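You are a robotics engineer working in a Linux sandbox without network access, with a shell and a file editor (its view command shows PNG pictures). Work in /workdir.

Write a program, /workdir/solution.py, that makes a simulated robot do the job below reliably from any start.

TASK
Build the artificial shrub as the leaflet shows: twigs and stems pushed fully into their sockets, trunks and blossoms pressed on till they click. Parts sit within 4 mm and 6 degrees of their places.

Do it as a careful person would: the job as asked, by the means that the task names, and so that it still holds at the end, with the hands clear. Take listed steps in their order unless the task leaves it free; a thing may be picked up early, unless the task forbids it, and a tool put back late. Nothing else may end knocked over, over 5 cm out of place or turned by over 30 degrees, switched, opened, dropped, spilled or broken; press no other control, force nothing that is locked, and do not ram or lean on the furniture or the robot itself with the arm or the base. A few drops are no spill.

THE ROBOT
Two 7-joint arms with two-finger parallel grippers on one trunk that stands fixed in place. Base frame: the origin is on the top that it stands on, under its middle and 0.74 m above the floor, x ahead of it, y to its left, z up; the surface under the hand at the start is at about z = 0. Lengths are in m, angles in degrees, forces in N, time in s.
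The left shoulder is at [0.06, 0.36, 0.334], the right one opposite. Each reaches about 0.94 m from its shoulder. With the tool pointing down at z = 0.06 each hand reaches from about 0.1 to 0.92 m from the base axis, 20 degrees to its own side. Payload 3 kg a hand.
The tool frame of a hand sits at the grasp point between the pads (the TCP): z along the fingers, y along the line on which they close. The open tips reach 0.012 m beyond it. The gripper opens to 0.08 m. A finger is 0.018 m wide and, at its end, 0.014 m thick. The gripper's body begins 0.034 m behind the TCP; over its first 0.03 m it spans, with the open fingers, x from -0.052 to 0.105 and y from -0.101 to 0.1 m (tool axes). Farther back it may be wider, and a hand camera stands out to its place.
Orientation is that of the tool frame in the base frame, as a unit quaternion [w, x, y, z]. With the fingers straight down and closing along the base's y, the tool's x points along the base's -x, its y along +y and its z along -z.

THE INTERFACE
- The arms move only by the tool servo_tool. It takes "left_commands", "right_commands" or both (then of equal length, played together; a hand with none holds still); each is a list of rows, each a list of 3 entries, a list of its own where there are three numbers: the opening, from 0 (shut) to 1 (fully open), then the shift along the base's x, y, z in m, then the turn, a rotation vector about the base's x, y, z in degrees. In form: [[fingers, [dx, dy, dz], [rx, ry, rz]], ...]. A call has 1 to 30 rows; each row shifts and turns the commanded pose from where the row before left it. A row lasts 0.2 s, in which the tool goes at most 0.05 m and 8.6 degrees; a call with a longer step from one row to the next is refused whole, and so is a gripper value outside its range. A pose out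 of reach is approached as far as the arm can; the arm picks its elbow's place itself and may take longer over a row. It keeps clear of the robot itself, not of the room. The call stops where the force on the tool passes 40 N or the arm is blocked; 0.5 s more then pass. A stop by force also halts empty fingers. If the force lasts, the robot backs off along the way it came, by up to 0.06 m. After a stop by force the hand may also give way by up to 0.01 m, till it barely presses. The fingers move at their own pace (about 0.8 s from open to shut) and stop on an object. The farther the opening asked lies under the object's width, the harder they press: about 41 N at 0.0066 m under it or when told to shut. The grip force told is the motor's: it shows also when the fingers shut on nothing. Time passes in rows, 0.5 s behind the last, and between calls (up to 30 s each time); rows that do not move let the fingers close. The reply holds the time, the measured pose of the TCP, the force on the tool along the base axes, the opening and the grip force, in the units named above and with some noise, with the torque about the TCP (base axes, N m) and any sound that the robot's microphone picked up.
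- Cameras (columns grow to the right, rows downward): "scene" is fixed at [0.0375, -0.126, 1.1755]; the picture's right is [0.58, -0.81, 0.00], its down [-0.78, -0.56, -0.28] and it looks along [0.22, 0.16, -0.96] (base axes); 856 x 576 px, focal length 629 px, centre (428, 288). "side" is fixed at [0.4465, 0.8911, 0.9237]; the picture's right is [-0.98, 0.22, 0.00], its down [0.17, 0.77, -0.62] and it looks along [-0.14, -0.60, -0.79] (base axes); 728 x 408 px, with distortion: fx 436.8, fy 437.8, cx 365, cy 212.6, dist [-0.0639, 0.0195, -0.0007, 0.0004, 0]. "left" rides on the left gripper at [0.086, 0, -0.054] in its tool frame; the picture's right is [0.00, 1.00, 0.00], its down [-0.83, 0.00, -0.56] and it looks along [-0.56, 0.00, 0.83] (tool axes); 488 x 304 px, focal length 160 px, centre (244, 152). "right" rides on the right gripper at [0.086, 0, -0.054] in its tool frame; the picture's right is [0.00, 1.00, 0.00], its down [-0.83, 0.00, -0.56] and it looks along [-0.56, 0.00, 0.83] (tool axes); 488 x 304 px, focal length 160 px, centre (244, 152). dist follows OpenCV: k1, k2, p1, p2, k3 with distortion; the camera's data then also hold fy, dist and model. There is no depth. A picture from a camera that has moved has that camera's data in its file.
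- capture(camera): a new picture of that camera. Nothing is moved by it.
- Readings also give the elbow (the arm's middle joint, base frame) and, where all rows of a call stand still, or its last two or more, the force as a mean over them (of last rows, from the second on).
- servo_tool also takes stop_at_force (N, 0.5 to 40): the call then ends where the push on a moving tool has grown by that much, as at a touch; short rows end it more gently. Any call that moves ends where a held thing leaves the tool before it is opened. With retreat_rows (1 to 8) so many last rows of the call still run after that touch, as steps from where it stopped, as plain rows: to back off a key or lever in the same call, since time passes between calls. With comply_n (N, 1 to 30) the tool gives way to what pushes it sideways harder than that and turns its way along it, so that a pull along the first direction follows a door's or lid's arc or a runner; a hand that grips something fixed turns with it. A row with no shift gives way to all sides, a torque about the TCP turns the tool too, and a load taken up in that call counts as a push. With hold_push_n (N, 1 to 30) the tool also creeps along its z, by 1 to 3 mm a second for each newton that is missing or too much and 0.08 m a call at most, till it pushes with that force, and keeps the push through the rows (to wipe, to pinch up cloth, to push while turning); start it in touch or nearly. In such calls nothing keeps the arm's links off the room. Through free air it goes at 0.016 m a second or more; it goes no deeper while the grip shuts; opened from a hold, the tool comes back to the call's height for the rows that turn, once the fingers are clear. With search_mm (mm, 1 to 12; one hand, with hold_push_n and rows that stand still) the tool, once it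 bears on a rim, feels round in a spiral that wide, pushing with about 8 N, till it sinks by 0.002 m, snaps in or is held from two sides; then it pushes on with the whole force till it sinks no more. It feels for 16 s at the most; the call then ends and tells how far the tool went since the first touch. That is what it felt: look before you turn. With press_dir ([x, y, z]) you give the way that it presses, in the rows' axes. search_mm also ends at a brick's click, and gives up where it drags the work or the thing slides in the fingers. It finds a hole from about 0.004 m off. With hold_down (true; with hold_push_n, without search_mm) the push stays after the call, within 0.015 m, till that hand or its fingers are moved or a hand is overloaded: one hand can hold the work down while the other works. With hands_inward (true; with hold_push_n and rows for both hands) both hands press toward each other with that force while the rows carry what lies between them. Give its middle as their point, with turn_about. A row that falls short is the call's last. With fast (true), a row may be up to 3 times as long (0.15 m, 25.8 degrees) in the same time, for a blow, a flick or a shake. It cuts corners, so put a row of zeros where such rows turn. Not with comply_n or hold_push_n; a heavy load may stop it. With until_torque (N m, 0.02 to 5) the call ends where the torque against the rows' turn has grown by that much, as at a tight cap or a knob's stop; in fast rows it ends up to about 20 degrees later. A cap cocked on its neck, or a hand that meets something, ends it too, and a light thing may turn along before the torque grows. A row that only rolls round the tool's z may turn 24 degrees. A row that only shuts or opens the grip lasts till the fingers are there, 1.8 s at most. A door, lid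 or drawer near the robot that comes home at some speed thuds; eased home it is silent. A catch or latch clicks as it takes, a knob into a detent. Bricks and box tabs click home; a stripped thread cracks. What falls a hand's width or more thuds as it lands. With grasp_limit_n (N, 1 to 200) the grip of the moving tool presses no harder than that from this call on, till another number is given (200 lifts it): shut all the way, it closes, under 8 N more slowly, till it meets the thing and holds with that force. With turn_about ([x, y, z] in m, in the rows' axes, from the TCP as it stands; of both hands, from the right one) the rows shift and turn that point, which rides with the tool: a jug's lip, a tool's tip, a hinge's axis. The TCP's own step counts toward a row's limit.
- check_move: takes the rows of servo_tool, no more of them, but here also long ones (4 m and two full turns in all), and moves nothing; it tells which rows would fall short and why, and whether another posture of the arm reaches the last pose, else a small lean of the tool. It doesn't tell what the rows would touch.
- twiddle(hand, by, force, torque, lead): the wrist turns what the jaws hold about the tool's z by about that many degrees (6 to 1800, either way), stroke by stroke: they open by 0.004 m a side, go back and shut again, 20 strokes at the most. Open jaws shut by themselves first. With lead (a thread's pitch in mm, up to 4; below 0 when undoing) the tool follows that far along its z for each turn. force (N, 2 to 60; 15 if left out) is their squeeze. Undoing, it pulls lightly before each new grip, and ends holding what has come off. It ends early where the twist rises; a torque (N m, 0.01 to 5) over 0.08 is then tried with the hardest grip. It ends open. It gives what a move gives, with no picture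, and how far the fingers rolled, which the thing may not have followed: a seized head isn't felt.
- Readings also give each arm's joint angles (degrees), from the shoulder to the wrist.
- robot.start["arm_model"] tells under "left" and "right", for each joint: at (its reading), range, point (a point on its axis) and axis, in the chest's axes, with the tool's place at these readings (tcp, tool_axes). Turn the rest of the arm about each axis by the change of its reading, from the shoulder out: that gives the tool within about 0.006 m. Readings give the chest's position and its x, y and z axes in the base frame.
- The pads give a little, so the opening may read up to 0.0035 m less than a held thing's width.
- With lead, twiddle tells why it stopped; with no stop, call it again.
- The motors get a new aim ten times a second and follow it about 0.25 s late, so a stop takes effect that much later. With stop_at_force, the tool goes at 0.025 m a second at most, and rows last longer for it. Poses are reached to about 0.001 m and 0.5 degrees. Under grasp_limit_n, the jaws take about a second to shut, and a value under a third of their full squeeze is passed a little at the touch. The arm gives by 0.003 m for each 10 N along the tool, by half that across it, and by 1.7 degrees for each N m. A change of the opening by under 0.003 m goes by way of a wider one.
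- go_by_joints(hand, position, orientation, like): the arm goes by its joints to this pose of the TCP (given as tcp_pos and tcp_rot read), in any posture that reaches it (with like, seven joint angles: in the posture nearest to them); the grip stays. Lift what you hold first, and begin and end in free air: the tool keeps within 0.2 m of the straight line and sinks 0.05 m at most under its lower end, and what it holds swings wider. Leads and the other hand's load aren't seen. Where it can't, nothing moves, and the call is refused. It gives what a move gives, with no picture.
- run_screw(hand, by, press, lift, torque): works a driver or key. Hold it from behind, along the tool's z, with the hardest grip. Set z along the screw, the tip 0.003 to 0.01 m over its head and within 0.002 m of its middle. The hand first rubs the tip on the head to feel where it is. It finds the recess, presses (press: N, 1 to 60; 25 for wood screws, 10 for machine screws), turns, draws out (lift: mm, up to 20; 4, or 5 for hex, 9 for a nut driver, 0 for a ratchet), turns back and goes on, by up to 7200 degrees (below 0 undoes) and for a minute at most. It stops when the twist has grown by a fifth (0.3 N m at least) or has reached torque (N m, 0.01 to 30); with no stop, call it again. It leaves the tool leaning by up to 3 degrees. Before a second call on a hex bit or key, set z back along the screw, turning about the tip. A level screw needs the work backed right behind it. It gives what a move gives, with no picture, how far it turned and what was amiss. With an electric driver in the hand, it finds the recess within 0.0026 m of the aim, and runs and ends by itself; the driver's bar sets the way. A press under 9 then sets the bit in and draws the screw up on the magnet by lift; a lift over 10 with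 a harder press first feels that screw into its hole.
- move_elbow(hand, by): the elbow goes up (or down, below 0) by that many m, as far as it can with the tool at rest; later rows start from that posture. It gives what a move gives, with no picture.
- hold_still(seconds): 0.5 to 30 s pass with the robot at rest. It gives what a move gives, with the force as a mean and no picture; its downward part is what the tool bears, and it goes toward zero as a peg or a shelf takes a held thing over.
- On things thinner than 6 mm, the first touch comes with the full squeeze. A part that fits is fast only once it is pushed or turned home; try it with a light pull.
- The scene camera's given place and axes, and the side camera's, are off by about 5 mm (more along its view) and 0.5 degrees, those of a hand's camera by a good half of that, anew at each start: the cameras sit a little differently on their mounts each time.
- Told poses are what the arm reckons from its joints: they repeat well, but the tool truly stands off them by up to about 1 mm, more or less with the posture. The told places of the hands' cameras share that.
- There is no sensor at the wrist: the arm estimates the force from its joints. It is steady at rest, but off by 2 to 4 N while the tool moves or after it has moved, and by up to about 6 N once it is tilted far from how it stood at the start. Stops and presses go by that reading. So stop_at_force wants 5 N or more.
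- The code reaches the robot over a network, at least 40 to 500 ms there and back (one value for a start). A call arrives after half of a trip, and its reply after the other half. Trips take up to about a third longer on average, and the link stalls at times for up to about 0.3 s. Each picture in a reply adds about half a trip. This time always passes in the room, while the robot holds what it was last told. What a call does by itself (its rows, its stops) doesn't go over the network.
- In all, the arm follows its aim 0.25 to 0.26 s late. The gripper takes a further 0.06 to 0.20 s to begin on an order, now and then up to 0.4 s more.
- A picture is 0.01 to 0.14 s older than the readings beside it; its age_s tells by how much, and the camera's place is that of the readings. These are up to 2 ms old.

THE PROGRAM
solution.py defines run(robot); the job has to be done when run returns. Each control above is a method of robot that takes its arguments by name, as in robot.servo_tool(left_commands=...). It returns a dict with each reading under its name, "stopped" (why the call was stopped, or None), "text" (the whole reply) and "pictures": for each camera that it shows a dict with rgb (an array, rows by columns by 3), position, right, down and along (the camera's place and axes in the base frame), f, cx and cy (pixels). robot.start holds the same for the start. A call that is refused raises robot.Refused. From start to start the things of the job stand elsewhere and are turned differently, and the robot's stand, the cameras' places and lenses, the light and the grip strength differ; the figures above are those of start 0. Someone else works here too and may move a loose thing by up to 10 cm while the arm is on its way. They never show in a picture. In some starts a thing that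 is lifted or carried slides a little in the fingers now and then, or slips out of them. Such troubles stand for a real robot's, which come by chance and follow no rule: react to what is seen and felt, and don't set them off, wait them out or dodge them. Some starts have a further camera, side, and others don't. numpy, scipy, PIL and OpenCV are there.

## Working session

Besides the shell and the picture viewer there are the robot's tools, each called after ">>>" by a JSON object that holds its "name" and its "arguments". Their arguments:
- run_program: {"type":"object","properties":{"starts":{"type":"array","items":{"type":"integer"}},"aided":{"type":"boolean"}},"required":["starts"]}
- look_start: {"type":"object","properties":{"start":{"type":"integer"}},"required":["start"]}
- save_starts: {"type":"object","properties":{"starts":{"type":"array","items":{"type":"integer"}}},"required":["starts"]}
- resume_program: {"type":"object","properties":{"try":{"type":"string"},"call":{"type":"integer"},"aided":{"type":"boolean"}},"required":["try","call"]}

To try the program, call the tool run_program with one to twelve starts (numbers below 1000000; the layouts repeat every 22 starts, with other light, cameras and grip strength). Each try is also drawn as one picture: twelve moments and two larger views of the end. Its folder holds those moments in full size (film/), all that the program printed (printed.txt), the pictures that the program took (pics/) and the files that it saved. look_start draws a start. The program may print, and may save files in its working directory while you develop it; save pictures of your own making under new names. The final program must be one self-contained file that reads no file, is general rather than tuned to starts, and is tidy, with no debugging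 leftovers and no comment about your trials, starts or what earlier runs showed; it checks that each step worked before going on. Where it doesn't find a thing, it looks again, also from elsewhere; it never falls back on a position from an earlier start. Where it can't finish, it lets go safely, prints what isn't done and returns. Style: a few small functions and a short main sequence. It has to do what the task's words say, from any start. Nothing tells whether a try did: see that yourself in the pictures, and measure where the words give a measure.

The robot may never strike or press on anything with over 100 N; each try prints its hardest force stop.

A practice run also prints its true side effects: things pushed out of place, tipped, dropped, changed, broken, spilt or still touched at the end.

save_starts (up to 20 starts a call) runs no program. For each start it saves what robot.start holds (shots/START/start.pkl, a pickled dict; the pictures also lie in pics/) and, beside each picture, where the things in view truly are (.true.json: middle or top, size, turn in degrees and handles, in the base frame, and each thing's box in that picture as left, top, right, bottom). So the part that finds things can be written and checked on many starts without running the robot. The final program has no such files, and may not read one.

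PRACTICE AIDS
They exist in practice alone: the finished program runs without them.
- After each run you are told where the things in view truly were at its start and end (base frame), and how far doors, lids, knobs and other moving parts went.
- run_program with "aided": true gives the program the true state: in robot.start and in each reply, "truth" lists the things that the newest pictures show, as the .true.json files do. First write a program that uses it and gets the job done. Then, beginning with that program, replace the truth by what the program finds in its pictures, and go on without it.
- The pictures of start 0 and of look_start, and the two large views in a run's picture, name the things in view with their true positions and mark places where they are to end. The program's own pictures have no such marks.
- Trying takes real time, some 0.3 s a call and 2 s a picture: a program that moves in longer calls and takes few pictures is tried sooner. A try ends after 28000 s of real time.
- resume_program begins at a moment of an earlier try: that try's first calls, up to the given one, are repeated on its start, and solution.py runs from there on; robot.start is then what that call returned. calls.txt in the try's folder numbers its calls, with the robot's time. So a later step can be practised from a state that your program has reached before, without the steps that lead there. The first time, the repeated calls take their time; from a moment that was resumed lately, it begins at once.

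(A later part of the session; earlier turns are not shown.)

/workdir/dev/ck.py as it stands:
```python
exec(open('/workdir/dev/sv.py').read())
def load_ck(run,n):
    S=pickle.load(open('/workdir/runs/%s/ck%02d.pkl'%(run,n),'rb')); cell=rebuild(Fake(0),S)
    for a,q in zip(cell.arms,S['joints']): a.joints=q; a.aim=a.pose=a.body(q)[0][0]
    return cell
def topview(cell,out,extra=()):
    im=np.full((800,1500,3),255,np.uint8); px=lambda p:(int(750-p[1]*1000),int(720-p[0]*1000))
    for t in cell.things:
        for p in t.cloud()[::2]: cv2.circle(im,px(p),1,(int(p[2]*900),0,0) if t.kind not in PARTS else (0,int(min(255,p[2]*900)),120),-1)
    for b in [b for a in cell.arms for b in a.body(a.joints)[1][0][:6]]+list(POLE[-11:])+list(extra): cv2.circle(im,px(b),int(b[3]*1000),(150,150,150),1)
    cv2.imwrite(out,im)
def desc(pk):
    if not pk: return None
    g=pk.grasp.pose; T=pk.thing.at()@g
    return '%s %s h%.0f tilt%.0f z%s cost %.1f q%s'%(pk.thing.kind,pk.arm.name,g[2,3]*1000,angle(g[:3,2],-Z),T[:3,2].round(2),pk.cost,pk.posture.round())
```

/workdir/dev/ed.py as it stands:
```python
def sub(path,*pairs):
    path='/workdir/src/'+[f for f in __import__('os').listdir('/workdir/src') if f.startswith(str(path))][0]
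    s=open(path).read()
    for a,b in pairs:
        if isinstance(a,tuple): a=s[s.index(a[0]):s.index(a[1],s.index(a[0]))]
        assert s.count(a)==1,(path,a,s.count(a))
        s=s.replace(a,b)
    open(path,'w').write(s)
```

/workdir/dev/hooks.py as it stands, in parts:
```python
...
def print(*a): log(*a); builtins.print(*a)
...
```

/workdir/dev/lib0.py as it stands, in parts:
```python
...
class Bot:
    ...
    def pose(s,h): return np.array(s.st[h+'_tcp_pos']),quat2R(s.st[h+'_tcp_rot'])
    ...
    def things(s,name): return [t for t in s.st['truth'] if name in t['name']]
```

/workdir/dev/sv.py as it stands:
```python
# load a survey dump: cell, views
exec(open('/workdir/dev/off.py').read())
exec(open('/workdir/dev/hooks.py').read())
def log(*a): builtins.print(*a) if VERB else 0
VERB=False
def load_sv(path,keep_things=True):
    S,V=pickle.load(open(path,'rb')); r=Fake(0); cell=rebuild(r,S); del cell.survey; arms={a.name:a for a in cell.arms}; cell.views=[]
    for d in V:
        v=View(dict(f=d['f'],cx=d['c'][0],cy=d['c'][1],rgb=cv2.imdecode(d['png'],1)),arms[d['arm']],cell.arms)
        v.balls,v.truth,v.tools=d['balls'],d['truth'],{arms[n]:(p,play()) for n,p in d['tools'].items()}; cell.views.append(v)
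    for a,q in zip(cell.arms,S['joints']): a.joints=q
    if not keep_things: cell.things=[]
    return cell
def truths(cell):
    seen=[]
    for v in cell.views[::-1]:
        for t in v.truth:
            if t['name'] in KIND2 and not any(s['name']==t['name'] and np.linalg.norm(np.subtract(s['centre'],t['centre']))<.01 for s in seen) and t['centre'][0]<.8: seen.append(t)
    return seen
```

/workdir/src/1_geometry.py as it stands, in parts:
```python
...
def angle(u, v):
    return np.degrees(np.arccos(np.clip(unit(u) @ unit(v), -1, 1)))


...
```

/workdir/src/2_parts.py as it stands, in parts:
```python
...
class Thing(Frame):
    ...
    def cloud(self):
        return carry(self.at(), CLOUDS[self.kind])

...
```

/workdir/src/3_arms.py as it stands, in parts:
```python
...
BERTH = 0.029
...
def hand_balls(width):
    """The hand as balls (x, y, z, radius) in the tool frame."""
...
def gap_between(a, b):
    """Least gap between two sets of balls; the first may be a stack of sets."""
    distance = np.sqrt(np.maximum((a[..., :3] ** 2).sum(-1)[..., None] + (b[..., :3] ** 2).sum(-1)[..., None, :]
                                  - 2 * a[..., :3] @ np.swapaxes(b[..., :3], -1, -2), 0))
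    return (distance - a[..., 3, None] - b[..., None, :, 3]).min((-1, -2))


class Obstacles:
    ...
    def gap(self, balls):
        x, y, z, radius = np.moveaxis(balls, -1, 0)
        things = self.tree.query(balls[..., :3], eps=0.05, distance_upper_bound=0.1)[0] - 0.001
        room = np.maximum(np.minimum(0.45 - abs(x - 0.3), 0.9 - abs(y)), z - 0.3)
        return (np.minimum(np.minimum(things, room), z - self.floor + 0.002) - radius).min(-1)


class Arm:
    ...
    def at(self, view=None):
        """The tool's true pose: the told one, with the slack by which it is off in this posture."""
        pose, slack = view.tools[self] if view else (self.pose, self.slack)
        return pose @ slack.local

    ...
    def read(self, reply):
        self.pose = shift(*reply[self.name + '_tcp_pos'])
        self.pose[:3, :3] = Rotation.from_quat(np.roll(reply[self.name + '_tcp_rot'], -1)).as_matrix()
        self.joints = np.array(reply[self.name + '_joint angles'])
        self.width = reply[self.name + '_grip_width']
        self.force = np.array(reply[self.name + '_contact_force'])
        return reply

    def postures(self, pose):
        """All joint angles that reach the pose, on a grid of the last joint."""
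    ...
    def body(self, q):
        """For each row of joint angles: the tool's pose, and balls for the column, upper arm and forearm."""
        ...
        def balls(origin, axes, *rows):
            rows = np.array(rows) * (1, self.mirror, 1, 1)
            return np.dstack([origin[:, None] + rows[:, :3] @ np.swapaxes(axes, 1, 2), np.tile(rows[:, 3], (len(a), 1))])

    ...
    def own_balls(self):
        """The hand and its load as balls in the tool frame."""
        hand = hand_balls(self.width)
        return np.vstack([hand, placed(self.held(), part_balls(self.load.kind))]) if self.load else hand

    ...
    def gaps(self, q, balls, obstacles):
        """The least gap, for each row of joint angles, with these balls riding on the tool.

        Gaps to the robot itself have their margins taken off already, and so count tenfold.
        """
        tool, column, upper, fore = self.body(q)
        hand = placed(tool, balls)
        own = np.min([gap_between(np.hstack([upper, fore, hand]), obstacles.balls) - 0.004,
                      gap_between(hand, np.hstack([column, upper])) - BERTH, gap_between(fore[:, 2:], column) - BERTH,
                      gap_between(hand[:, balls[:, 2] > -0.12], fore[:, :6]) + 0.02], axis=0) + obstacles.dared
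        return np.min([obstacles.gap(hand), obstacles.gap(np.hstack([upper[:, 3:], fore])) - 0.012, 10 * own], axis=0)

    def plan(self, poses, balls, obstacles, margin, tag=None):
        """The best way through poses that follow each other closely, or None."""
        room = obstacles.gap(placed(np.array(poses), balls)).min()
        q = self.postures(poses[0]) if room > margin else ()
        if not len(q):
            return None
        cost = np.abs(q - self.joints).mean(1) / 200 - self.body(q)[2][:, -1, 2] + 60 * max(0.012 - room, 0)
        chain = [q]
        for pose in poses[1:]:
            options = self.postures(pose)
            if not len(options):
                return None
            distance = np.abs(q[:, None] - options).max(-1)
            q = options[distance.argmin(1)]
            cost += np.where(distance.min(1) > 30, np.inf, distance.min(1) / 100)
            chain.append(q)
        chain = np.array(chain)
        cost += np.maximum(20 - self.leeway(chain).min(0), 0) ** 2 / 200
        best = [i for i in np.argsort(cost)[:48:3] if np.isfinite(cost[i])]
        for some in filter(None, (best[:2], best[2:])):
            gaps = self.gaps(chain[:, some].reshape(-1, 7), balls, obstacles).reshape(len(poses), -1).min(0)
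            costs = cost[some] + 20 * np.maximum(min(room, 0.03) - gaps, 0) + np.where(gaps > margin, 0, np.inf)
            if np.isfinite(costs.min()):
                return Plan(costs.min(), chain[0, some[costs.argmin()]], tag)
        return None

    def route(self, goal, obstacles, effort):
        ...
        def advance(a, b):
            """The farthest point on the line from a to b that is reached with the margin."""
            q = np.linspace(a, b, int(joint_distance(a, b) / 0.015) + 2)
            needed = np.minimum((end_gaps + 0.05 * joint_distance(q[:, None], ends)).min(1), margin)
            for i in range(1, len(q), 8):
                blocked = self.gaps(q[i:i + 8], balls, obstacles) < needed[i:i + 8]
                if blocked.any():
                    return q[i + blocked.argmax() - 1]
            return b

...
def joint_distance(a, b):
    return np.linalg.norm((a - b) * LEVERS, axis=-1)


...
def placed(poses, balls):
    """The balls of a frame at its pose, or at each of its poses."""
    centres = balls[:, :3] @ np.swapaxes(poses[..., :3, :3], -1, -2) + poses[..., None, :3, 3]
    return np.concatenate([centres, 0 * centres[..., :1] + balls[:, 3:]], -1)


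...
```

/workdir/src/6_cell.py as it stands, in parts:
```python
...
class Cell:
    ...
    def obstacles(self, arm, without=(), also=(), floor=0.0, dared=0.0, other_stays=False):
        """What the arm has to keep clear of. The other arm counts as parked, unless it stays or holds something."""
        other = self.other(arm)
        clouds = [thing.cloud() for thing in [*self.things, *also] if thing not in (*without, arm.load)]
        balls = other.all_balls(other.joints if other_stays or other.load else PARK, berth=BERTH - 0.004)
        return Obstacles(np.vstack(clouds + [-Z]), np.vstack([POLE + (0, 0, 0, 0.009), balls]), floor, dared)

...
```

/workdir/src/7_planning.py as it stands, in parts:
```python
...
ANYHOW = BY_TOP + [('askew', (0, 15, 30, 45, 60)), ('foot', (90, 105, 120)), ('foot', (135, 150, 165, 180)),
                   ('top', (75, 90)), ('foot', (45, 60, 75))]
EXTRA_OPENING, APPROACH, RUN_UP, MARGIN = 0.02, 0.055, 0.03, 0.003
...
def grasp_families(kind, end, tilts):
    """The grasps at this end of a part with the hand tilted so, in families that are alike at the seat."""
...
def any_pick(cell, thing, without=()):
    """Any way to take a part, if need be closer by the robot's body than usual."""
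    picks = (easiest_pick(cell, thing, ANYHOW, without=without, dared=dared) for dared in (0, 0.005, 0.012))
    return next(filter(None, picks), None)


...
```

```bash
cd /workdir; export OMP_NUM_THREADS=1 OPENBLAS_NUM_THREADS=1; cat > dev/t18.py <<'E'
exec(open('/workdir/dev/ck.py').read())
cell=load_ck('039_start61',11)
arm=cell.arms[0]; arm.width=0.03
a=np.array([28.3,22.4,6.1,109.0,-2.3,89.0,-7.5]); b=np.array([46.8,30.8,9.2,107.5,-2.8,90.1,-8.5])
obs=cell.obstacles(arm)
for t in np.linspace(0,1,13):
    q=a+(b-a)*t
    tool,col,up,fore=arm.body(q); hand=placed(tool,arm.own_balls())
    print('%.2f'%t,tool[0,:3,3].round(3),tool[0,:3,2].round(2),'gap %.3f hand %.3f links %.3f'%(arm.gaps(q,arm.own_balls(),obs)[0],obs.gap(hand)[0],obs.gap(np.hstack([up[:,3:],fore]))[0]))
for t in cell.things: print(t.kind,t.at()[:3,3].round(3),t.at()[:3,2].round(2),t.cloud().max(0).round(3))
E
python3 dev/t18.py; cat dev/off.py | head -60
```

```text
0.00 [0.453 0.098 0.189] [-0.53  0.37 -0.76] gap 0.019 hand 0.019 links 0.161
0.08 [0.444 0.086 0.184] [-0.53  0.39 -0.76] gap 0.023 hand 0.023 links 0.171
0.17 [0.434 0.075 0.179] [-0.52  0.41 -0.75] gap 0.028 hand 0.028 links 0.181
0.25 [0.424 0.064 0.174] [-0.52  0.43 -0.74] gap 0.034 hand 0.034 links 0.191
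0.33 [0.413 0.054 0.169] [-0.51  0.45 -0.73] gap 0.034 hand 0.034 links 0.202
0.42 [0.402 0.044 0.164] [-0.5   0.47 -0.73] gap 0.023 hand 0.023 links 0.213
0.50 [0.391 0.034 0.159] [-0.5   0.49 -0.72] gap 0.015 hand 0.015 links 0.225
0.58 [0.379 0.025 0.154] [-0.49  0.51 -0.71] gap 0.011 hand 0.011 links 0.237
0.67 [0.368 0.016 0.15 ] [-0.48  0.53 -0.7 ] gap -0.001 hand -0.001 links 0.248
0.75 [0.355 0.007 0.145] [-0.47  0.55 -0.69] gap -0.003 hand -0.003 links 0.248
0.83 [ 0.343 -0.     0.14 ] [-0.46  0.57 -0.69] gap 0.005 hand 0.005 links 0.247
0.92 [ 0.33  -0.008  0.135] [-0.45  0.58 -0.68] gap 0.003 hand 0.003 links 0.246
1.00 [ 0.317 -0.015  0.131] [-0.43  0.6  -0.67] gap -0.000 hand -0.000 links 0.245
planter [0.32 0.15 0.  ] [ 0. -0.  1.] [0.387 0.217 0.08 ]
twig [0.335 0.15  0.136] [ 0.81 -0.    0.58] [0.464 0.189 0.241]
twig [0.32  0.168 0.104] [0.01 0.9  0.43] [0.359 0.313 0.189]
twig [0.32  0.132 0.104] [ 0.01 -0.9   0.43] [0.352 0.134 0.187]
twig [0.304 0.15  0.135] [-0.81 -0.    0.58] [0.306 0.182 0.236]
blossom [ 0.275 -0.013 -0.   ] [-0.  0.  1.] [0.298 0.01  0.028]
ring [0.32  0.149 0.066] [-0.04  0.02  1.  ] [0.348 0.178 0.081]
stem [0.32  0.15  0.209] [ 0. -0.  1.] [0.351 0.18  0.298]
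blossom [ 0.066 -0.227  0.   ] [-0. -0.  1.] [ 0.088 -0.204  0.028]
stem [0.32  0.165 0.186] [0.01 0.77 0.64] [0.354 0.236 0.254]
leaflet [ 0.583 -0.19   0.   ] [0. 0. 1.] [0.647 0.022 0.265]
lower [0.32  0.15  0.058] [-0. -0.  1.] [0.355 0.189 0.164]
upper [0.32  0.15  0.148] [-0. -0.  1.] [0.33  0.185 0.228]
stem block [ 0.356 -0.075  0.   ] [ 0. -0.  1.] [0.382 0.04  0.026]
twig block [0.501 0.381 0.   ] [-0. -0.  1.] [0.576 0.541 0.026]
trunk block [0.24 0.38 0.  ] [ 0. -0.  1.] [0.275 0.465 0.03 ]
blossom [ 0.288 -0.358 -0.002] [-0.07  0.06  1.  ] [ 0.31  -0.335  0.025]
stem [0.09  0.066 0.005] [ 0.1  -0.94  0.31] [0.121 0.067 0.049]
import glob,json,pickle,time
for f in sorted(glob.glob('/workdir/src/*.py')): exec(compile(open(f).read(),f,'exec'))
exec(open('/workdir/dev/aid.py').read())
exec(open('/workdir/dev/mont.py').read())
class Fake:
    def __init__(s,n): s.start=pickle.load(open(f'/workdir/shots/{n}/start.pkl','rb'))
def all_truth(n):
    seen={}
    for f in glob.glob(f'/workdir/shots/{n}/pics/*.true.json'):
        for x in json.load(open(f))['things']: seen[(x['name'],tuple(x['centre']))]=x
    return list(seen.values())
```

```bash
cd /workdir; cp -r src old/src_f; cat > /tmp/e.py <<'E'
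exec(open('/workdir/dev/ed.py').read())
sub(3,('''        """The least gap, for each row of joint angles, with these balls riding on the tool.

        Gaps to the robot itself have their margins taken off already, and so count tenfold.
''','''        """For each row of joint angles: the gaps from the balls on the tool and from the links to things, and to the robot.

        Gaps to the robot itself have their margins taken off already, and so count tenfold.
'''),
("return np.min([obstacles.gap(hand), obstacles.gap(np.hstack([upper[:, 3:], fore])) - 0.012, 10 * own], axis=0)",
 "return np.c_[obstacles.gap(hand), obstacles.gap(np.hstack([upper[:, 3:], fore])) - 0.012, 10 * own]"),
("balls, obstacles).reshape(len(poses), -1).min(0)","balls, obstacles).reshape(len(poses), -1, 3).min((0, 2))"),
("needed = np.minimum((end_gaps + 0.05 * joint_distance(q[:, None], ends)).min(1), margin)",
 "needed = np.minimum((end_gaps + 5 * margin * joint_distance(q[:, None], ends)[..., None]).min(1), margin)"),
("blocked = self.gaps(q[i:i + 8], balls, obstacles) < needed[i:i + 8]","blocked = (self.gaps(q[i:i + 8], balls, obstacles) < needed[i:i + 8]).any(1)"))
E
python3 /tmp/e.py; grep -n 'gaps(' src/* dev/sim.py; for r in 78 80; do echo == $r; grep -n -A9 'PICK twig' runs/039_start$r/log.txt | grep -v settle | cut -c1-170 | head -50; done; echo; grep -h -A4 'PICK twig' runs/03[6-9]*/log.txt | grep -v settle | grep 'PICK\|width' | awk '/PICK/{t=$0; sub(/.*tilt/,"tilt",t); sub(/cost.*/,"",t)} /width/{print t,$4}' | sort | awk '{k=$1" "$2" "$3" "$4; a[k]=a[k]" "$5} END{for(k in a) print k,":",a[k]}' | sort | cut -c1-400
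```

```text
src/3_arms.py:179:    def gaps(self, q, balls, obstacles):
src/3_arms.py:211:            gaps = self.gaps(chain[:, some].reshape(-1, 7), balls, obstacles).reshape(len(poses), -1, 3).min((0, 2))
src/3_arms.py:220:        end_gaps = self.gaps(ends, balls, obstacles) - 0.002
src/3_arms.py:227:                blocked = (self.gaps(q[i:i + 8], balls, obstacles) < needed[i:i + 8]).any(1)
== 78
99: 289 #167 PICK twig [ 0.49  -0.004  0.   ] left tilt 0 h 133 cost -0.4 None
102- 309 #177   width 0.0243 F [ 0.7 -1.3  4.3]
104- 311 #180   in hand [ 0.2  0.  -0.3  0.   0.   0.2]
105- 311 #180 ASIDE twig [[0.0, 0.0, 1.0], [0.57, -0.02, 0.0]] 12
107- 321 #186 PICK blossom [ 0.167 -0.181  0.   ] left tilt 0 h 19 cost -0.1 None
--
116: 354 #206 PICK twig [0.407 0.113 0.   ] right tilt -15 h 133 cost 0.2 [-0.  -0.9  0.5]
119- 379 #217   width 0.0234 F [-0.4  1.7  2. ]
121- 382 #220   in hand [ 0.5 -0.  -0.4 -0.1 -0.4 -0.1]
123- 389 #224   in hand [ 0.6 -0.  -0.7 -0.  -0.5 -0.2]
125- 389 #224   measured 0.72 [-0.1  0.3 49.2] tilt 0.6 grip [ 0.1 -0.  -0.2  0.  -0.4 -0. ]
--
141: 408 #241 PICK twig [ 0.57  -0.019  0.   ] right tilt 0 h 133 cost 0.1 [0.  0.9 0.5]
144- 425 #250   width 0.023 F [-1.6  2.   2. ]
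146- 428 #253   in hand [-0.  -0.1 -0.6  0.1 -0.2 -0.1]
147- 435 #255 refused [  29.9   59.2   60.7   66.5  -46.5  130.7 -118.9] [  39.   68.   59.   63.  -54.  138. -119.]
148- 436 #256 refused [  35.    62.2   57.5   64.7  -48.8  133.4 -119.7] [  39.   68.   59.   63.  -54.  138. -119.]
150- 438 #258   in hand [ 0.6 -0.1 -1.5  0.2 -0.3 -0. ]
--
168: 458 #275 PICK twig [0.436 0.281 0.   ] left tilt -15 h 133 cost -0.1 [-0.8  0.   0.6]
171- 479 #286   width 0.0234 F [0.  0.4 2.6]
173- 481 #289   in hand [-0.3  0.  -0.2 -0.2 -0.1 -0. ]
174- 486 #291 refused [ -1.6  -1.6  82.6 127.1 -33.1 127.2  32.5] [-10.  22. 108. 143. -64.  88.  86.]
176- 491 #295   in hand [ 0.3  0.1 -1.2 -0.2 -0.5  0.4]
--
192: 508 #310 PICK twig [0.221 0.409 0.   ] left tilt -45 h 137 cost 2.4 [ 0.8 -0.   0.6]
193- 518 #315 off left [-118.  -87.   83.  157.   56.  128.  -39.] [-117.  -80.   82.  158.   55.  123.  -36.]
196- 523 #320   width 0.0179 F [-0.5  2.7  0.7]
197- 523 #320 Setback: the fingers did not close on the twig as they should.
198- 580 #360 SURVEY 2 16 views
== 80
95: 260 #137 PICK twig [0.497 0.073 0.   ] right tilt 0 h 133 cost -0.3 None
98- 274 #145   width 0.0234 F [ 0.3 -0.8  1. ]
100- 276 #148   in hand [-0.3  0.3 -0.   0.2  0.1 -0.2]
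101- 276 #148 ASIDE twig [[0.0, -0.0, 1.0], [0.51, 0.17, 0.0]] 12
103: 288 #154 PICK twig [0.533 0.357 0.   ] left tilt -15 h 133 cost 0.4 [-0.   0.9  0.5]
106- 318 #166   width 0.023 F [-0.4 -0.4 -1.2]
108- 321 #169   in hand [-0.1 -0.  -0.4 -0.1 -0.1 -0.1]
110- 332 #174   in hand [ 0.2 -0.  -0.8 -0.2 -0.1 -0.2]
112- 332 #174   measured 0.73 [-0.1  0.3 47.1] tilt 0.5 grip [-0.1  0.  -0.3 -0.1 -0.2 -0.1]
--
128: 354 #191 PICK twig [0.511 0.169 0.   ] left tilt 0 h 133 cost 0.1 [ 0.  -0.9  0.5]
131- 372 #199   width 0.0234 F [ 0.4 -0.4  0.4]
133- 375 #202   in hand [-0.   0.  -0.2 -0.  -0.1 -0. ]
135- 383 #206   in hand [-0.2 -0.1 -0.7  0.4 -0.1  0.1]
137- 383 #206   measured 0.72 [-0.6 -2.5 49.1] tilt 0.6 grip [-0.3 -0.1 -0.3  0.4 -0.4  0.1]
--
153: 404 #223 PICK twig [0.388 0.273 0.   ] right tilt -15 h 133 cost 0.1 [-0.8 -0.   0.6]
156- 436 #237   width 0.023 F [-1.2 -0.6  0.8]
158- 439 #240   in hand [ 0.3  0.3 -0.2  0.2 -0.2 -0. ]
160- 454 #247   in hand [ 0.7  0.3 -1.2  0.3 -0.3 -0.1]
162- 454 #247   measured 0.68 [-0.4  0.9 50.1] tilt 0.3 grip [-0.1  0.1 -0.2 -0.  -0.4 -0.2]
--
177: 474 #263 PICK twig [ 0.168  0.475 -0.   ] left tilt 45 h 137 cost 2.2 [0.8 0.  0.6]
180- 501 #276   width 0.0179 F [-1.   0.7 -1.3]
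181- 501 #276 Setback: the fingers did not close on the twig as they should.
182- 583 #324 SURVEY 2 16 views
--
210: 583 #324 PICK twig [0.174 0.47  0.005] left tilt 60 h 133 cost 1.0 [0.8 0.  0.6]
213- 622 #334   width 0.0192 F [-1.2  0.  -0.2]
215- 626 #337   in hand [ 1.1  0.  -6.5 -1.  -3.5 -1. ]
217- 632 #340   in hand [-0.3  0.2  0.1 -0.7  0.1 -0.4]
219- 632 #340   measured 0.58 [ 0.3  1.2 50.1] tilt 0.4 grip [-0.1  0.  -0.1 -0.5 -0.1 -0.2]

tilt -15 h 133 :  0.0228 0.023 0.023 0.023 0.0232 0.0234 0.0234 0.0234 0.0234 0.0235 0.0236 0.0238 0.0238 0.0238 0.024 0.024 0.024 0.0241 0.0242 0.0242 0.0242
tilt -45 h 137 :  0.0179
tilt 0 h 133 :  0.0226 0.023 0.0231 0.0231 0.0231 0.0233 0.0233 0.0234 0.0234 0.0234 0.0234 0.0235 0.0235 0.0235 0.0235 0.0235 0.0235 0.0235 0.0237 0.0237 0.0238 0.0238 0.0238 0.0243 0.0244
tilt 15 h 133 :  0.023 0.023 0.023 0.0231 0.0233 0.0234 0.0236 0.0236 0.024
tilt 45 h 137 :  0.0179
tilt 60 h 133 :  0.0192
```

```bash
cd /workdir; cat dev/sb.sh; for r in 66 60 73 69; do echo "=== $r"; bash dev/sb.sh 039_start$r 7 0 3 | cut -c1-190; grep -A60 Setback runs/039_start$r/log.txt | grep -m2 'PICK\|ASIDE'; done
```

```text
#!/bin/bash
# show context of setbacks: run [before] [after]
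grep -v "  seat \|    push" runs/$1/log.txt | grep -m${4:-3} -B${2:-12} -A${3:-3} "Setback" | cut -c1-220
=== 66
 210 #111     settle lower [0.49 0.49 0.49 0.48 0.48]
 210 #111   in hand [ 1.4 -0.3 -0.8  0.2  0.2 -0.2]
 210 #111 ASIDE lower [[0.0, -0.0, 1.0], [0.57, 0.18, 0.0]] 12
 230 #122     settle lower [0.78]
 230 #122 CHECKPOINT 3 call 122
 230 #122 PICK lower [0.571 0.179 0.   ] right tilt 0 h 95 cost -0.1 [ 0. -0.  1.]
 252 #131     settle lower [0.]
 252 #131 Setback: the lower is not where it was.
 353 #191 PICK lower [0.486 0.063 0.006] left tilt -60 h 95 cost 0.6 [0. 0. 1.]
 393 #220 PICK stem [0.458 0.131 0.   ] right tilt 0 h 81 cost -0.2 None
=== 60
 560 #392   measured 0.49 [ 0.2  0.4 24.1] tilt 0.1 grip [ 0.   0.1 -0.1 -0.1  0.3 -0.1]
 569 #401   ended at -0.3 F 8.8 False
 572 #404     settle stem [0.28 0.14 0.08 0.06 0.06 0.05 0.06 0.02 0.03 0.28 0.28 0.27 0.28]
 572 #404   seated 0.28 [-0.  -0.1  0.2 -0.3 -0.5 -0.1]
 572 #404 CHECKPOINT 11 call 404
 572 #404 PICK blossom [0.541 0.039 0.   ] left tilt 0 h 19 cost 0.1 [-0.  -0.8  0.6]
 590 #410     settle blossom [0.]
 590 #410 Setback: the blossom is not where it was.
 644 #450 PICK blossom [ 0.455  0.004 -0.001] left tilt 15 h 19 cost 0.6 [0.  0.8 0.7]
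 704 #482 PICK blossom [ 0.075 -0.214  0.   ] right tilt -45 h 22 cost 2.2 [ 0. -0.  1.]
=== 73
 524 #406   measured 0.67 [ 0.4  0.1 24.1] tilt 0.1 grip [-0.   0.  -0.1  0.1 -0.1  0.6]
 532 #415   ended at -0.6 F 7.0 False
 535 #418     settle stem [0.61]
 535 #418   seated 0.61 [-0.  -0.1  0.2 -0.3 -1.7  5.6]
 535 #418 CHECKPOINT 11 call 418
 535 #418 PICK stem [ 0.447 -0.02   0.   ] right tilt 0 h 81 cost -0.6 [0. 0. 1.]
 550 #425     settle stem [0.06]
 550 #425 Setback: the stem is not where it was.
 610 #471 PICK stem [0.427 0.076 0.004] right tilt 15 h 81 cost 0.0 [0. 0. 1.]
 650 #502 PICK blossom [ 0.459 -0.213  0.   ] left tilt -15 h 19 cost 0.4 [0.  0.8 0.6]
=== 69
 149 #96     settle ring [0.32 0.31 0.31 0.32 0.31]
 149 #96   seated 0.32 [-0.1 -0.4 -0.   0.1  0.6  1.1]
 149 #96 CHECKPOINT 2 call 96
 149 #96 PICK lower [0.073 0.218 0.   ] right tilt 15 h 97 cost 0.2 None
 157 #100     settle lower [0.78]
 159 #103     settle lower [0.72]
 161 #104   width 0.0266 F [-0.7  2.  -0.2]
 164 #107 Setback: the lower is not in the fingers as it was.
 255 #171 PICK lower [0.088 0.23  0.004] right tilt 45 h 95 cost 1.0 [-0.  0.  1.]
```

```bash
cd /workdir; grep -c 'left the tool\|thud' runs/03[6-9]*/log.txt | grep -v ':0'; grep -h 'left the tool\|thud' runs/03[6-9]*/log.txt | cut -c1-200; for f in runs/039*/log.txt; do echo $f $(tail -1 $f | cut -c1-60) $(grep -c Setback $f); done
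```

```text
runs/037_start26/log.txt:1
runs/037_start50/log.txt:1
runs/039_start69/log.txt:1
 395 #280       reply go_by_joints heard: thud | stopped (left hand): the held thing left the tool; the commanded pose is now the measured one
 899 #616       reply servo_tool stopped in row 1 (right hand): the held thing left the tool; the commanded pose is now the measured one
 165 #108       reply servo_tool stopped in row 1 (right hand): the held thing left the tool; the commanded pose is now the measured one
runs/039_start60/log.txt 944 #614 The shrub is built. 1
runs/039_start61/log.txt 1088 #660 The shrub is built. 2
runs/039_start62/log.txt 869 #622 The shrub is built. 0
runs/039_start64/log.txt 1057 #600 The shrub is built. 0
runs/039_start66/log.txt 1066 #682 The shrub is built. 1
runs/039_start69/log.txt 935 #697 The shrub is built. 1
runs/039_start73/log.txt 832 #644 The shrub is built. 1
runs/039_start74/log.txt 751 #606 The shrub is built. 0
runs/039_start78/log.txt 1509 #899 Not put on: twig, upper, stem, stem, stem, blossom 16
runs/039_start79/log.txt 822 #609 The shrub is built. 0
runs/039_start80/log.txt 1234 #687 The shrub is built. 2
runs/039_start81/log.txt 998 #604 The shrub is built. 0
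```

```bash
cd /workdir; export OMP_NUM_THREADS=1 OPENBLAS_NUM_THREADS=1; cat dev/t17.py; cat > dev/t19.py <<'E'
exec(open('/workdir/dev/ck.py').read())
cell=load_ck('039_start78',8)
for t in cell.things: print(t.kind,t.at()[:3,3].round(3),t.at()[:3,2].round(2),t.at()[:3,0].round(2))
topview(cell,'/workdir/tmp/top.png')
for end,tilts in ANYHOW:
    print(end,tilts,[(round(f[0].pose[2,3],3),round(angle(f[0].pose[:3,2],-Z)),len(f)) for f in grasp_families('twig',end,tilts)])
E
python3 dev/t19.py; ls runs/039_start78/pics | tail -3; ls runs/039_start78/film
```

```text
import sys; __name__='m'
exec(open('/workdir/dev/sim.py').read())
def terms(arm,q,balls,ob):
    tool,column,upper,fore=arm.body(q); hand=placed(tool,balls)
    return np.array([gap_between(np.hstack([upper,fore,hand]),ob.balls)-.004,gap_between(hand,np.hstack([column,upper]))-BERTH,gap_between(fore[:,2:],column)-BERTH,gap_between(hand[:,balls[:,2]>-.12],fore[:,:6])+.02,ob.gap(hand)-.003,ob.gap(np.hstack([upper[:,3:],fore]))-.015]).T*1000
def diag(cell,t,n=4):
    out=[]
    for arm in cell.arms:
        ob=cell.obstacles(arm,[t])
        for tier in ANYHOW:
            for fam in grasp_families(t.kind,*tier):
                for g in fam:
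                    T=t.at()@g.pose; b=hand_balls(g.width+EXTRA_OPENING)
                    if ob.gap(placed(T,b))<0: continue
                    q=arm.postures(T)
                    if len(q):
                        G=terms(arm,q,b,ob); i=G.min(1).argmax(); out.append((G[i].min(),arm.name,tier,round(g.pose[2,3]*1000),T[:3,2].round(2),T[:3,0].round(2),G[i].round(),q[i].round()))
    for a in ('left','right'):
        for o in sorted([o for o in out if o[1]==a],key=lambda o:-o[0])[:n]: print('%.1f'%o[0],*o[1:])
for n,p in ((16,(.177,-.42)),(0,(.046,-.23)),(15,(.184,-.271))):
    cell=world(n); t=min(cell.loose('blossom'),key=lambda t:np.linalg.norm(t.at()[:2,3]-p)); cell.things=[o for o in cell.things if o.kind not in PARTS or o is t]
    print(n,t.at()[:3,3].round(3)); diag(cell,t)
for n in range(22):
    cell=world(n); print(n,[(t.kind,t.at()[:2,3].round(2).tolist(),round(float(d),3)) for t in cell.loose(*PARTS) if (d:=min(np.linalg.norm(t.at()[:2,3]-c) for c in ((.06,.36),(.06,-.36))))<.175 or np.linalg.norm(t.at()[:2,3])<.13])
planter [ 0.32 -0.05 -0.  ] [-0.  0.  1.] [ 0.  1. -0.]
twig [ 0.304 -0.05   0.135] [-0.81  0.01  0.59] [-0.39 -0.75 -0.53]
twig [ 0.32  -0.032  0.105] [0.01 0.9  0.43] [-0.55  0.36 -0.75]
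stem [ 0.228 -0.363  0.   ] [-0.  0.  1.] [-1.   -0.01 -0.  ]
twig [ 0.32  -0.068  0.104] [ 0.01 -0.9   0.43] [0.2  0.42 0.88]
ring [ 0.319 -0.05   0.068] [-0.01 -0.    1.  ] [-0. -1. -0.]
blossom [0.57  0.281 0.   ] [0. 0. 1.] [-1.    0.01  0.  ]
blossom [0.571 0.131 0.   ] [0. 0. 1.] [-1.    0.04  0.  ]
stem [ 0.398 -0.281  0.   ] [0. 0. 1.] [-0.89  0.45  0.  ]
stem [ 0.123 -0.092  0.   ] [ 0. -0.  1.] [0.14 0.99 0.  ]
blossom [ 0.069 -0.174  0.   ] [-0. -0.  1.] [0.02 1.   0.  ]
lower [ 0.32  -0.05   0.058] [ 0. -0.  1.] [0. 1. 0.]
leaflet [ 0.59  -0.379  0.   ] [0. 0. 1.] [-0.04 -1.    0.  ]
twig block [0.378 0.245 0.   ] [-0. -0.  1.] [-0.15 -0.99 -0.  ]
stem block [ 0.354 -0.279  0.   ] [0. 0. 1.] [ 0.09 -1.    0.  ]
upper [0.186 0.149 0.   ] [-0. -0.  1.] [-0.02 -1.   -0.  ]
trunk block [0.24  0.181 0.   ] [-0. -0.  1.] [0. 1. 0.]
twig [0.215 0.412 0.004] [0.91 0.31 0.26] [ 0.4  -0.68 -0.62]
top (0, 15) [(np.float64(0.133), 0, 2), (np.float64(0.133), 15, 2), (np.float64(0.133), 15, 2), (np.float64(0.137), 0, 2), (np.float64(0.137), 15, 2), (np.float64(0.137), 15, 2)]
top (30,) [(np.float64(0.137), 30, 2), (np.float64(0.137), 30, 2)]
top (45,) [(np.float64(0.137), 45, 2), (np.float64(0.137), 45, 2)]
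top (60,) [(np.float64(0.133), 60, 2), (np.float64(0.133), 60, 2), (np.float64(0.137), 60, 2), (np.float64(0.137), 60, 2)]
askew (0, 15, 30, 45, 60) []
foot (90, 105, 120) [(np.float64(0.032), 90, 24), (np.float64(0.03), 120, 24), (np.float64(0.031), 105, 24), (np.float64(0.031), 105, 24), (np.float64(0.03), 120, 24), (np.float64(0.032), 90, 24)]
foot (135, 150, 165, 180) [(np.float64(0.028), 165, 24), (np.float64(0.029), 135, 24), (np.float64(0.029), 150, 24), (np.float64(0.028), 180, 24), (np.float64(0.029), 150, 24), (np.float64(0.029), 135, 24), (np.float64(0.028), 165, 24)]
top (75, 90) [(np.float64(0.133), 90, 2), (np.float64(0.133), 75, 2), (np.float64(0.133), 75, 2), (np.float64(0.133), 90, 2), (np.float64(0.137), 90, 2), (np.float64(0.137), 75, 2), (np.float64(0.137), 75, 2), (np.float64(0.137), 90, 2)]
foot (45, 60, 75) [(np.float64(0.033), 75, 18), (np.float64(0.033), 75, 15)]
958_right.png
960_right.json
960_right.png
00_0s.png
01_36s.png
02_111s.png
03_162s.png
04_227s.png
05_364s.png
06_502s.png
07_774s.png
08_908s.png
09_1065s.png
10_1329s.png
11_1509s.png
```

View /workdir/runs/039_start78/film.png

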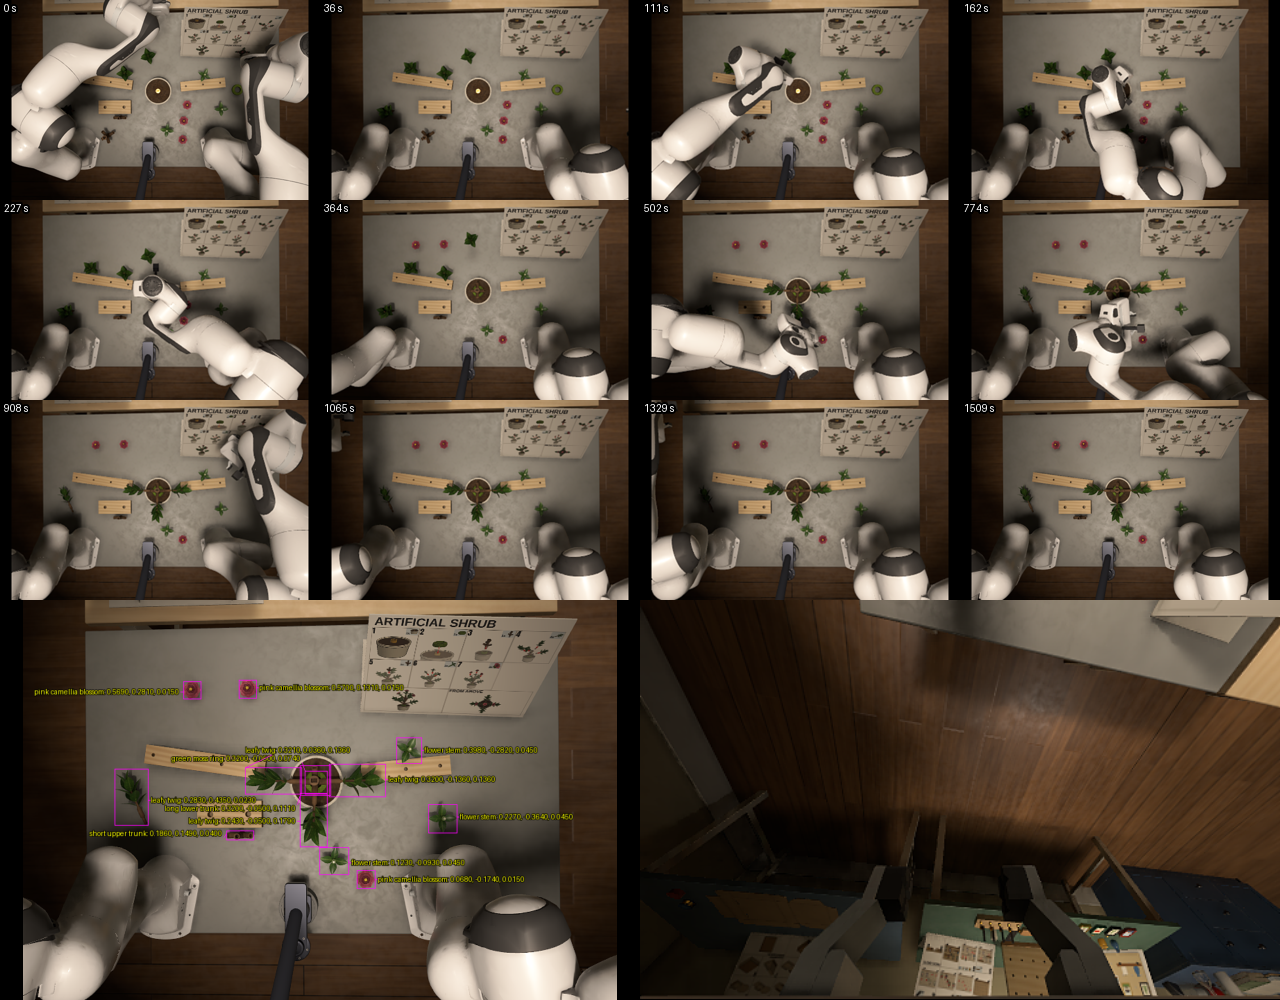

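```bash
cd /workdir; export OMP_NUM_THREADS=1 OPENBLAS_NUM_THREADS=1; cat > dev/dg.py <<'E'
exec(open('/workdir/dev/ck.py').read())
def terms(arm,q,balls,ob):
    tool,column,upper,fore=arm.body(q); hand=placed(tool,balls)
    return np.array([gap_between(np.hstack([upper,fore,hand]),ob.balls)-.004,gap_between(hand,np.hstack([column,upper]))-BERTH,gap_between(fore[:,2:],column)-BERTH,gap_between(hand[:,balls[:,2]>-.12],fore[:,:6])+.02,ob.gap(hand)-.003,ob.gap(np.hstack([upper[:,3:],fore]))-.015]).T*1000
def diag(cell,t,n=4,lim=-.01):
    out=[]
    for arm in cell.arms:
        ob=cell.obstacles(arm,[t])
        for tier in ANYHOW:
            for fam in grasp_families(t.kind,*tier):
                for g in fam:
                    T=t.at()@g.pose; b=hand_balls(g.width+EXTRA_OPENING)
                    if ob.gap(placed(T,b))<lim: continue
                    q=arm.postures(T)
                    if len(q):
                        G=terms(arm,q,b,ob); i=G.min(1).argmax(); out.append((G[i].min(),arm.name,tier,round(g.pose[2,3]*1000),T[:3,2].round(2),T[:3,0].round(2),G[i].round(),q[i].round()))
    for a in ('left','right'):
        for o in sorted([o for o in out if o[1]==a],key=lambda o:-o[0])[:n]: print('%.1f'%o[0],*o[1:])
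E
cat > dev/t19.py <<'E'
exec(open('/workdir/dev/dg.py').read())
cell=load_ck('039_start78',8)
t=cell.things[-1]; diag(cell,t,8); print(desc(any_pick(cell,t)))
E
python3 dev/t19.py; cat dev/drop0.py | head -60
```

```text
0.9 left ('foot', (45, 60, 75)) 33 [ 0.03 -0.09 -1.  ] [0.95 0.3  0.  ] [266.  32.  59. 144.   1. 162.] [ 12.  15. -12. 168. 121.   9.  77.]
-0.8 left ('foot', (45, 60, 75)) 33 [-0.05  0.15 -0.99] [0.93 0.36 0.  ] [224.  18.  41. 126.  -1. 138.] [ 65.  28. -40. 170. 114.  13. 113.]
-2.3 left ('foot', (90, 105, 120)) 32 [ 0.19  0.24 -0.95] [0.91 0.31 0.26] [284.  -2.  37. 127.  -1. 162.] [ -26.   11.    5.  171. -150.   20.  -31.]
-5.4 left ('foot', (90, 105, 120)) 32 [ 0.34 -0.25 -0.91] [0.91 0.31 0.26] [313.  19.  36. 152.  -5. 156.] [ 114.  -15. -143.  171.  132.   19.   33.]
-10.7 left ('foot', (45, 60, 75)) 33 [ 0.14 -0.54 -0.83] [0.98 0.18 0.05] [298.  41.  56. 138. -11. 146.] [-48.  13.  16. 171.  75.  30.  81.]
-11.9 left ('foot', (90, 105, 120)) 32 [ 0.09  0.47 -0.88] [0.91 0.31 0.26] [250.  17. -12. 130.  -7. 150.] [  56.   26.  -53.  168. -129.   10.  -23.]
-12.6 left ('foot', (90, 105, 120)) 32 [ 0.28 -0.01 -0.96] [0.91 0.31 0.26] [272. -13.  33. 154.   0. 162.] [ -2.  12. -11. 170. 160.  18.  25.]
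-18.8 left ('foot', (45, 60, 75)) 33 [ 0.09 -0.32 -0.94] [-0.97 -0.23 -0.02] [341. -13. -19. 153.  -5. 123.] [-111.   34.   37.  171.  -98.   10.   37.]
-2.7 right ('foot', (45, 60, 75)) 33 [-0.05  0.15 -0.99] [0.93 0.36 0.  ] [ -3. 317. 373. 144.  -1.  10.] [-121.  -76. -147.   53.  -33.   51. -115.]
-6.9 right ('foot', (90, 105, 120)) 32 [ 0.09  0.47 -0.88] [0.91 0.31 0.26] [ -1. 261. 348. 146.  -7.  83.] [  65.   65.   13.   76.  -30.   13. -107.]
-19.0 right ('foot', (90, 105, 120)) 31 [ 0.32  0.53 -0.78] [0.86 0.18 0.48] [-19. 262. 337. 122.  -7.   5.] [-131.  -73. -141.   73. -102.   31.  -59.]
-20.5 right ('foot', (45, 60, 75)) 33 [-0.05  0.15 -0.99] [-0.93 -0.36 -0.  ] [-21. 317. 373. 144.  -1.  10.] [-121.  -76. -147.   53.  -33.   51.   65.]
-28.9 right ('foot', (90, 105, 120)) 32 [ 0.19  0.24 -0.95] [0.91 0.31 0.26] [-29. 303. 347. 126.  -1.   3.] [-132.  -81. -127.   62.  -79.   53.  -91.]
-34.6 right ('foot', (90, 105, 120)) 32 [ 0.09  0.47 -0.88] [-0.91 -0.31 -0.26] [-35. 260. 346. 141.  -7.  80.] [ 59.  67.  20.  75. -44.  16.  81.]
-38.6 right ('foot', (90, 105, 120)) 32 [ 0.19  0.24 -0.95] [-0.91 -0.31 -0.26] [-39. 295. 360. 136.  -1. 114.] [-117.  -69. -158.   65.  -44.   38.   81.]
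-38.9 right ('foot', (90, 105, 120)) 31 [ 0.32  0.53 -0.78] [-0.86 -0.18 -0.48] [-39. 285. 325. 118.  -7. -25.] [  35.   90.   66.   75. -124.   48.  113.]
None
# dataset: drop one part of each kind, then survey
def run(robot):
    cell=restore(robot); cell.survey(); g=np.random.default_rng(int(1e4*abs(cell.arms[0].camera.local[1,3])*100))
    for kind in PARTS+('twig','blossom'):
        try:
            ts=cell.loose(kind); pick=ts and easiest_pick(cell,ts[g.integers(len(ts))],BY_TOP[:3])
            if not pick: continue
            pick_up(cell,pick); arm=pick.arm; ob=cell.obstacles(arm)
            for _ in range(60):
                T=shift(g.uniform(.2,.5),cell.all('planter')[0].local[1,3]+g.uniform(-.4,.4),g.uniform(.12,.3))@turn(Z,g.uniform(0,360))@turn(Y,g.uniform(0,50))@inverse(arm.held())
                p=arm.plan([T],arm.own_balls(),ob,.03)
                if p: break
            arm.travel(p.posture,ob); t=arm.load; log('DROP',kind,t.at()[:3,3]); arm.set_fingers(.08); cell.things.remove(t); arm.load=None
            arm.glide(shift(z=.1)@arm.at())
        except Trouble as t: print(t); empty_hands(cell)
    for _ in range(2):
        cell.fly_over()
```

```bash
cd /workdir; for f in runs/03[2-9]*/log.txt; do grep -A7 'PICK lower.* h 9[7-9]' $f | grep -v settle | grep 'PICK\|width\|in hand\|Setback' | cut -c1-120 | sed "s|^|$(echo $f | cut -c6-17) |"; done; echo;  grep -h -A4 'PICK ' runs/03[6-9]*/log.txt | grep -v settle | grep 'PICK\|width' | awk '/PICK/{t=$0; k=$4; sub(/.*tilt/,"tilt",t); sub(/cost.*/,"",t); sub(/-/,"",t)} /width/{print k,t,$4}' | sort | awk '{k=$1" "$2" "$3" "$4" "$5; n[k]++; if(!(k in lo)||$6<lo[k])lo[k]=$6; if($6>hi[k])hi[k]=$6} END{for(k in n) print k,": n",n[k],lo[k],hi[k]}' | sort
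```

```text
036_start47/    0 #234 PICK lower [ 0.073  0.219 -0.   ] right tilt 15 h 97 cost 0.2 None
036_start47/  393 #246   width 0.0267 F [-0.1 -1.6 -0.1]
036_start47/    0 #249   in hand [-0.7  0.3  0.4  0.3 -0.   0.5]
037_start44/  157 #94 PICK lower [0.18  0.462 0.   ] left tilt -60 h 97 cost 1.2 None
037_start44/  178 #106   width 0.0262 F [-0.6  1.1 -1.3]
037_start44/  181 #109   in hand [-8.1 -0.   2.9  6.7  1.6 -3.9]
037_start56/  293 #170 PICK lower [0.094 0.212 0.   ] right tilt 15 h 97 cost 0.1 None
037_start56/  307 #179   width 0.0264 F [-0.7 -0.9  1.4]
037_start56/  310 #182   in hand [ 0.1  0.1 -0.1 -0.   0.   0.1]
039_start66/  183 #95 PICK lower [ 0.18   0.462 -0.   ] left tilt -60 h 97 cost 1.2 None
039_start66/  208 #108   width 0.026 F [1.8 0.9 0. ]
039_start66/  210 #111   in hand [ 1.4 -0.3 -0.8  0.2  0.2 -0.2]
039_start69/  149 #96 PICK lower [0.073 0.218 0.   ] right tilt 15 h 97 cost 0.2 None
039_start69/  161 #104   width 0.0266 F [-0.7  2.  -0.2]
039_start69/  164 #107 Setback: the lower is not in the fingers as it was.
039_start78/  177 #97 PICK lower [0.093 0.212 0.   ] right tilt -15 h 97 cost 0.5 None
039_start78/  191 #105   width 0.0262 F [0.7 0.2 1.6]
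039_start78/  194 #108   in hand [ 0.  -0.1 -0.  -0.6  0.7 -0.2]

blossom tilt 0 h 19 : n 11 0.0439 0.0445
blossom tilt 15 h 19 : n 23 0.0439 0.0445
blossom tilt 15 h 24 : n 1 0.0442 0.0442
blossom tilt 30 h 19 : n 5 0.0441 0.0445
blossom tilt 30 h 23 : n 1 0.0441 0.0441
blossom tilt 45 h 22 : n 2 0.0442 0.0444
lower tilt 0 h 95 : n 8 0.0205 0.0208
lower tilt 120 h 23 : n 1 0.022 0.022
lower tilt 15 h 95 : n 1 0.0204 0.0204
lower tilt 15 h 97 : n 2 0.0262 0.0266
lower tilt 30 h 95 : n 2 0.0205 0.0206
lower tilt 45 h 95 : n 2 0.0206 0.0207
lower tilt 60 h 95 : n 1 0.0205 0.0205
lower tilt 60 h 97 : n 1 0.026 0.026
lower tilt 90 h 25 : n 1 0.0224 0.0224
ring tilt 0 h 18 : n 4 0.0538 0.0553
ring tilt 15 h 18 : n 8 0.0541 0.0557
stem tilt 0 h 81 : n 16 0.0093 0.0099
stem tilt 15 h 81 : n 20 0.0094 0.0099
stem tilt 15 h 86 : n 1 0.0096 0.0096
stem tilt 30 h 81 : n 2 0.0096 0.0099
stem tilt 30 h 85 : n 1 0.0099 0.0099
twig tilt 0 h 133 : n 25 0.0226 0.0244
twig tilt 15 h 133 : n 30 0.0228 0.0242
twig tilt 45 h 137 : n 2 0.0179 0.0179
twig tilt 60 h 133 : n 1 0.0192 0.0192
upper tilt 0 h 70 : n 10 0.0144 0.0154
upper tilt 15 h 70 : n 3 0.0144 0.0151
upper tilt 30 h 70 : n 1 0.0154 0.0154
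```

```bash
cd /workdir; ls runs/039_start69/v0*lower* | head; cat dev/show.py | head -20; sed -n 98,110p runs/039_start69/calls.txt; ls runs/039_start69/pics | sed -n 50,70p
```

```text
runs/039_start69/v030_lower.jpg
runs/039_start69/v031_lower.jpg
runs/039_start69/v055_lower.jpg
runs/039_start69/v056_lower.jpg
runs/039_start69/v057_lower.jpg
runs/039_start69/v058_lower.jpg
runs/039_start69/v059_lower.jpg
runs/039_start69/v060_lower.jpg
runs/039_start69/v061_lower.jpg
runs/039_start69/v062_lower.jpg
# python3 dev/show.py RUN out cols scale name1 name2 ...  (names: pics/NNN prefix numbers or v-files)
import sys,glob,cv2,numpy as np
exec(open('/workdir/dev/mont.py').read())
run,out,cols,s=sys.argv[1],sys.argv[2],int(sys.argv[3]),float(sys.argv[4]); ims=[]
for n in sys.argv[5:]:
    for f in sorted(glob.glob(f'/workdir/runs/{run}/{n}*.jpg') if n[0]=='v' else glob.glob(f'/workdir/runs/{run}/pics/{n}*.png')):
        im=cv2.imread(f)
        if n[0]!='v': im=(255*(im/255.)**.6).astype(np.uint8)
        im=cv2.resize(im,None,fx=s,fy=s,interpolation=cv2.INTER_CUBIC); cv2.putText(im,f.split('/')[-1][:-4],(2,12),0,.45,(255,255,255),1); ims.append(im)
mont(ims,cols,out)
98 155.4 s go_by_joints
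99 156.9 s go_by_joints
100 157.1 s capture
101 158.0 s servo_tool
102 159.4 s servo_tool
103 159.5 s capture
104 161.4 s servo_tool
105 162.4 s servo_tool
106 163.6 s servo_tool
107 163.7 s capture
108 164.6 s servo_tool
109 165.8 s servo_tool
110 166.9 s go_by_joints
072_left.png
074_left.json
074_left.png
084_right.json
084_right.png
087_right.json
087_right.png
092_right.json
092_right.png
097_right.json
097_right.png
099_right.json
099_right.png
101_right.json
101_right.png
113_right.json
113_right.png
118_right.json
118_right.png
121_right.json
121_right.png
```

```bash
cd /workdir; ls runs/039_start69/pics | grep png | sed -n 20,45p | tr '\n' ' '; python3 dev/show.py 039_start69 tmp/a.png 3 1.1 101_ 113_ 118_ 121_ 12[2-9]_
```

```text
052_right.png 055_right.png 058_right.png 061_right.png 068_left.png 072_left.png 074_left.png 084_right.png 087_right.png 092_right.png 097_right.png 099_right.png 101_right.png 113_right.png 118_right.png 121_right.png 126_right.png 137_left.png 141_left.png 144_left.png 146_left.png 150_left.png 152_left.png 155_left.png 157_left.png 161_right.png 
```

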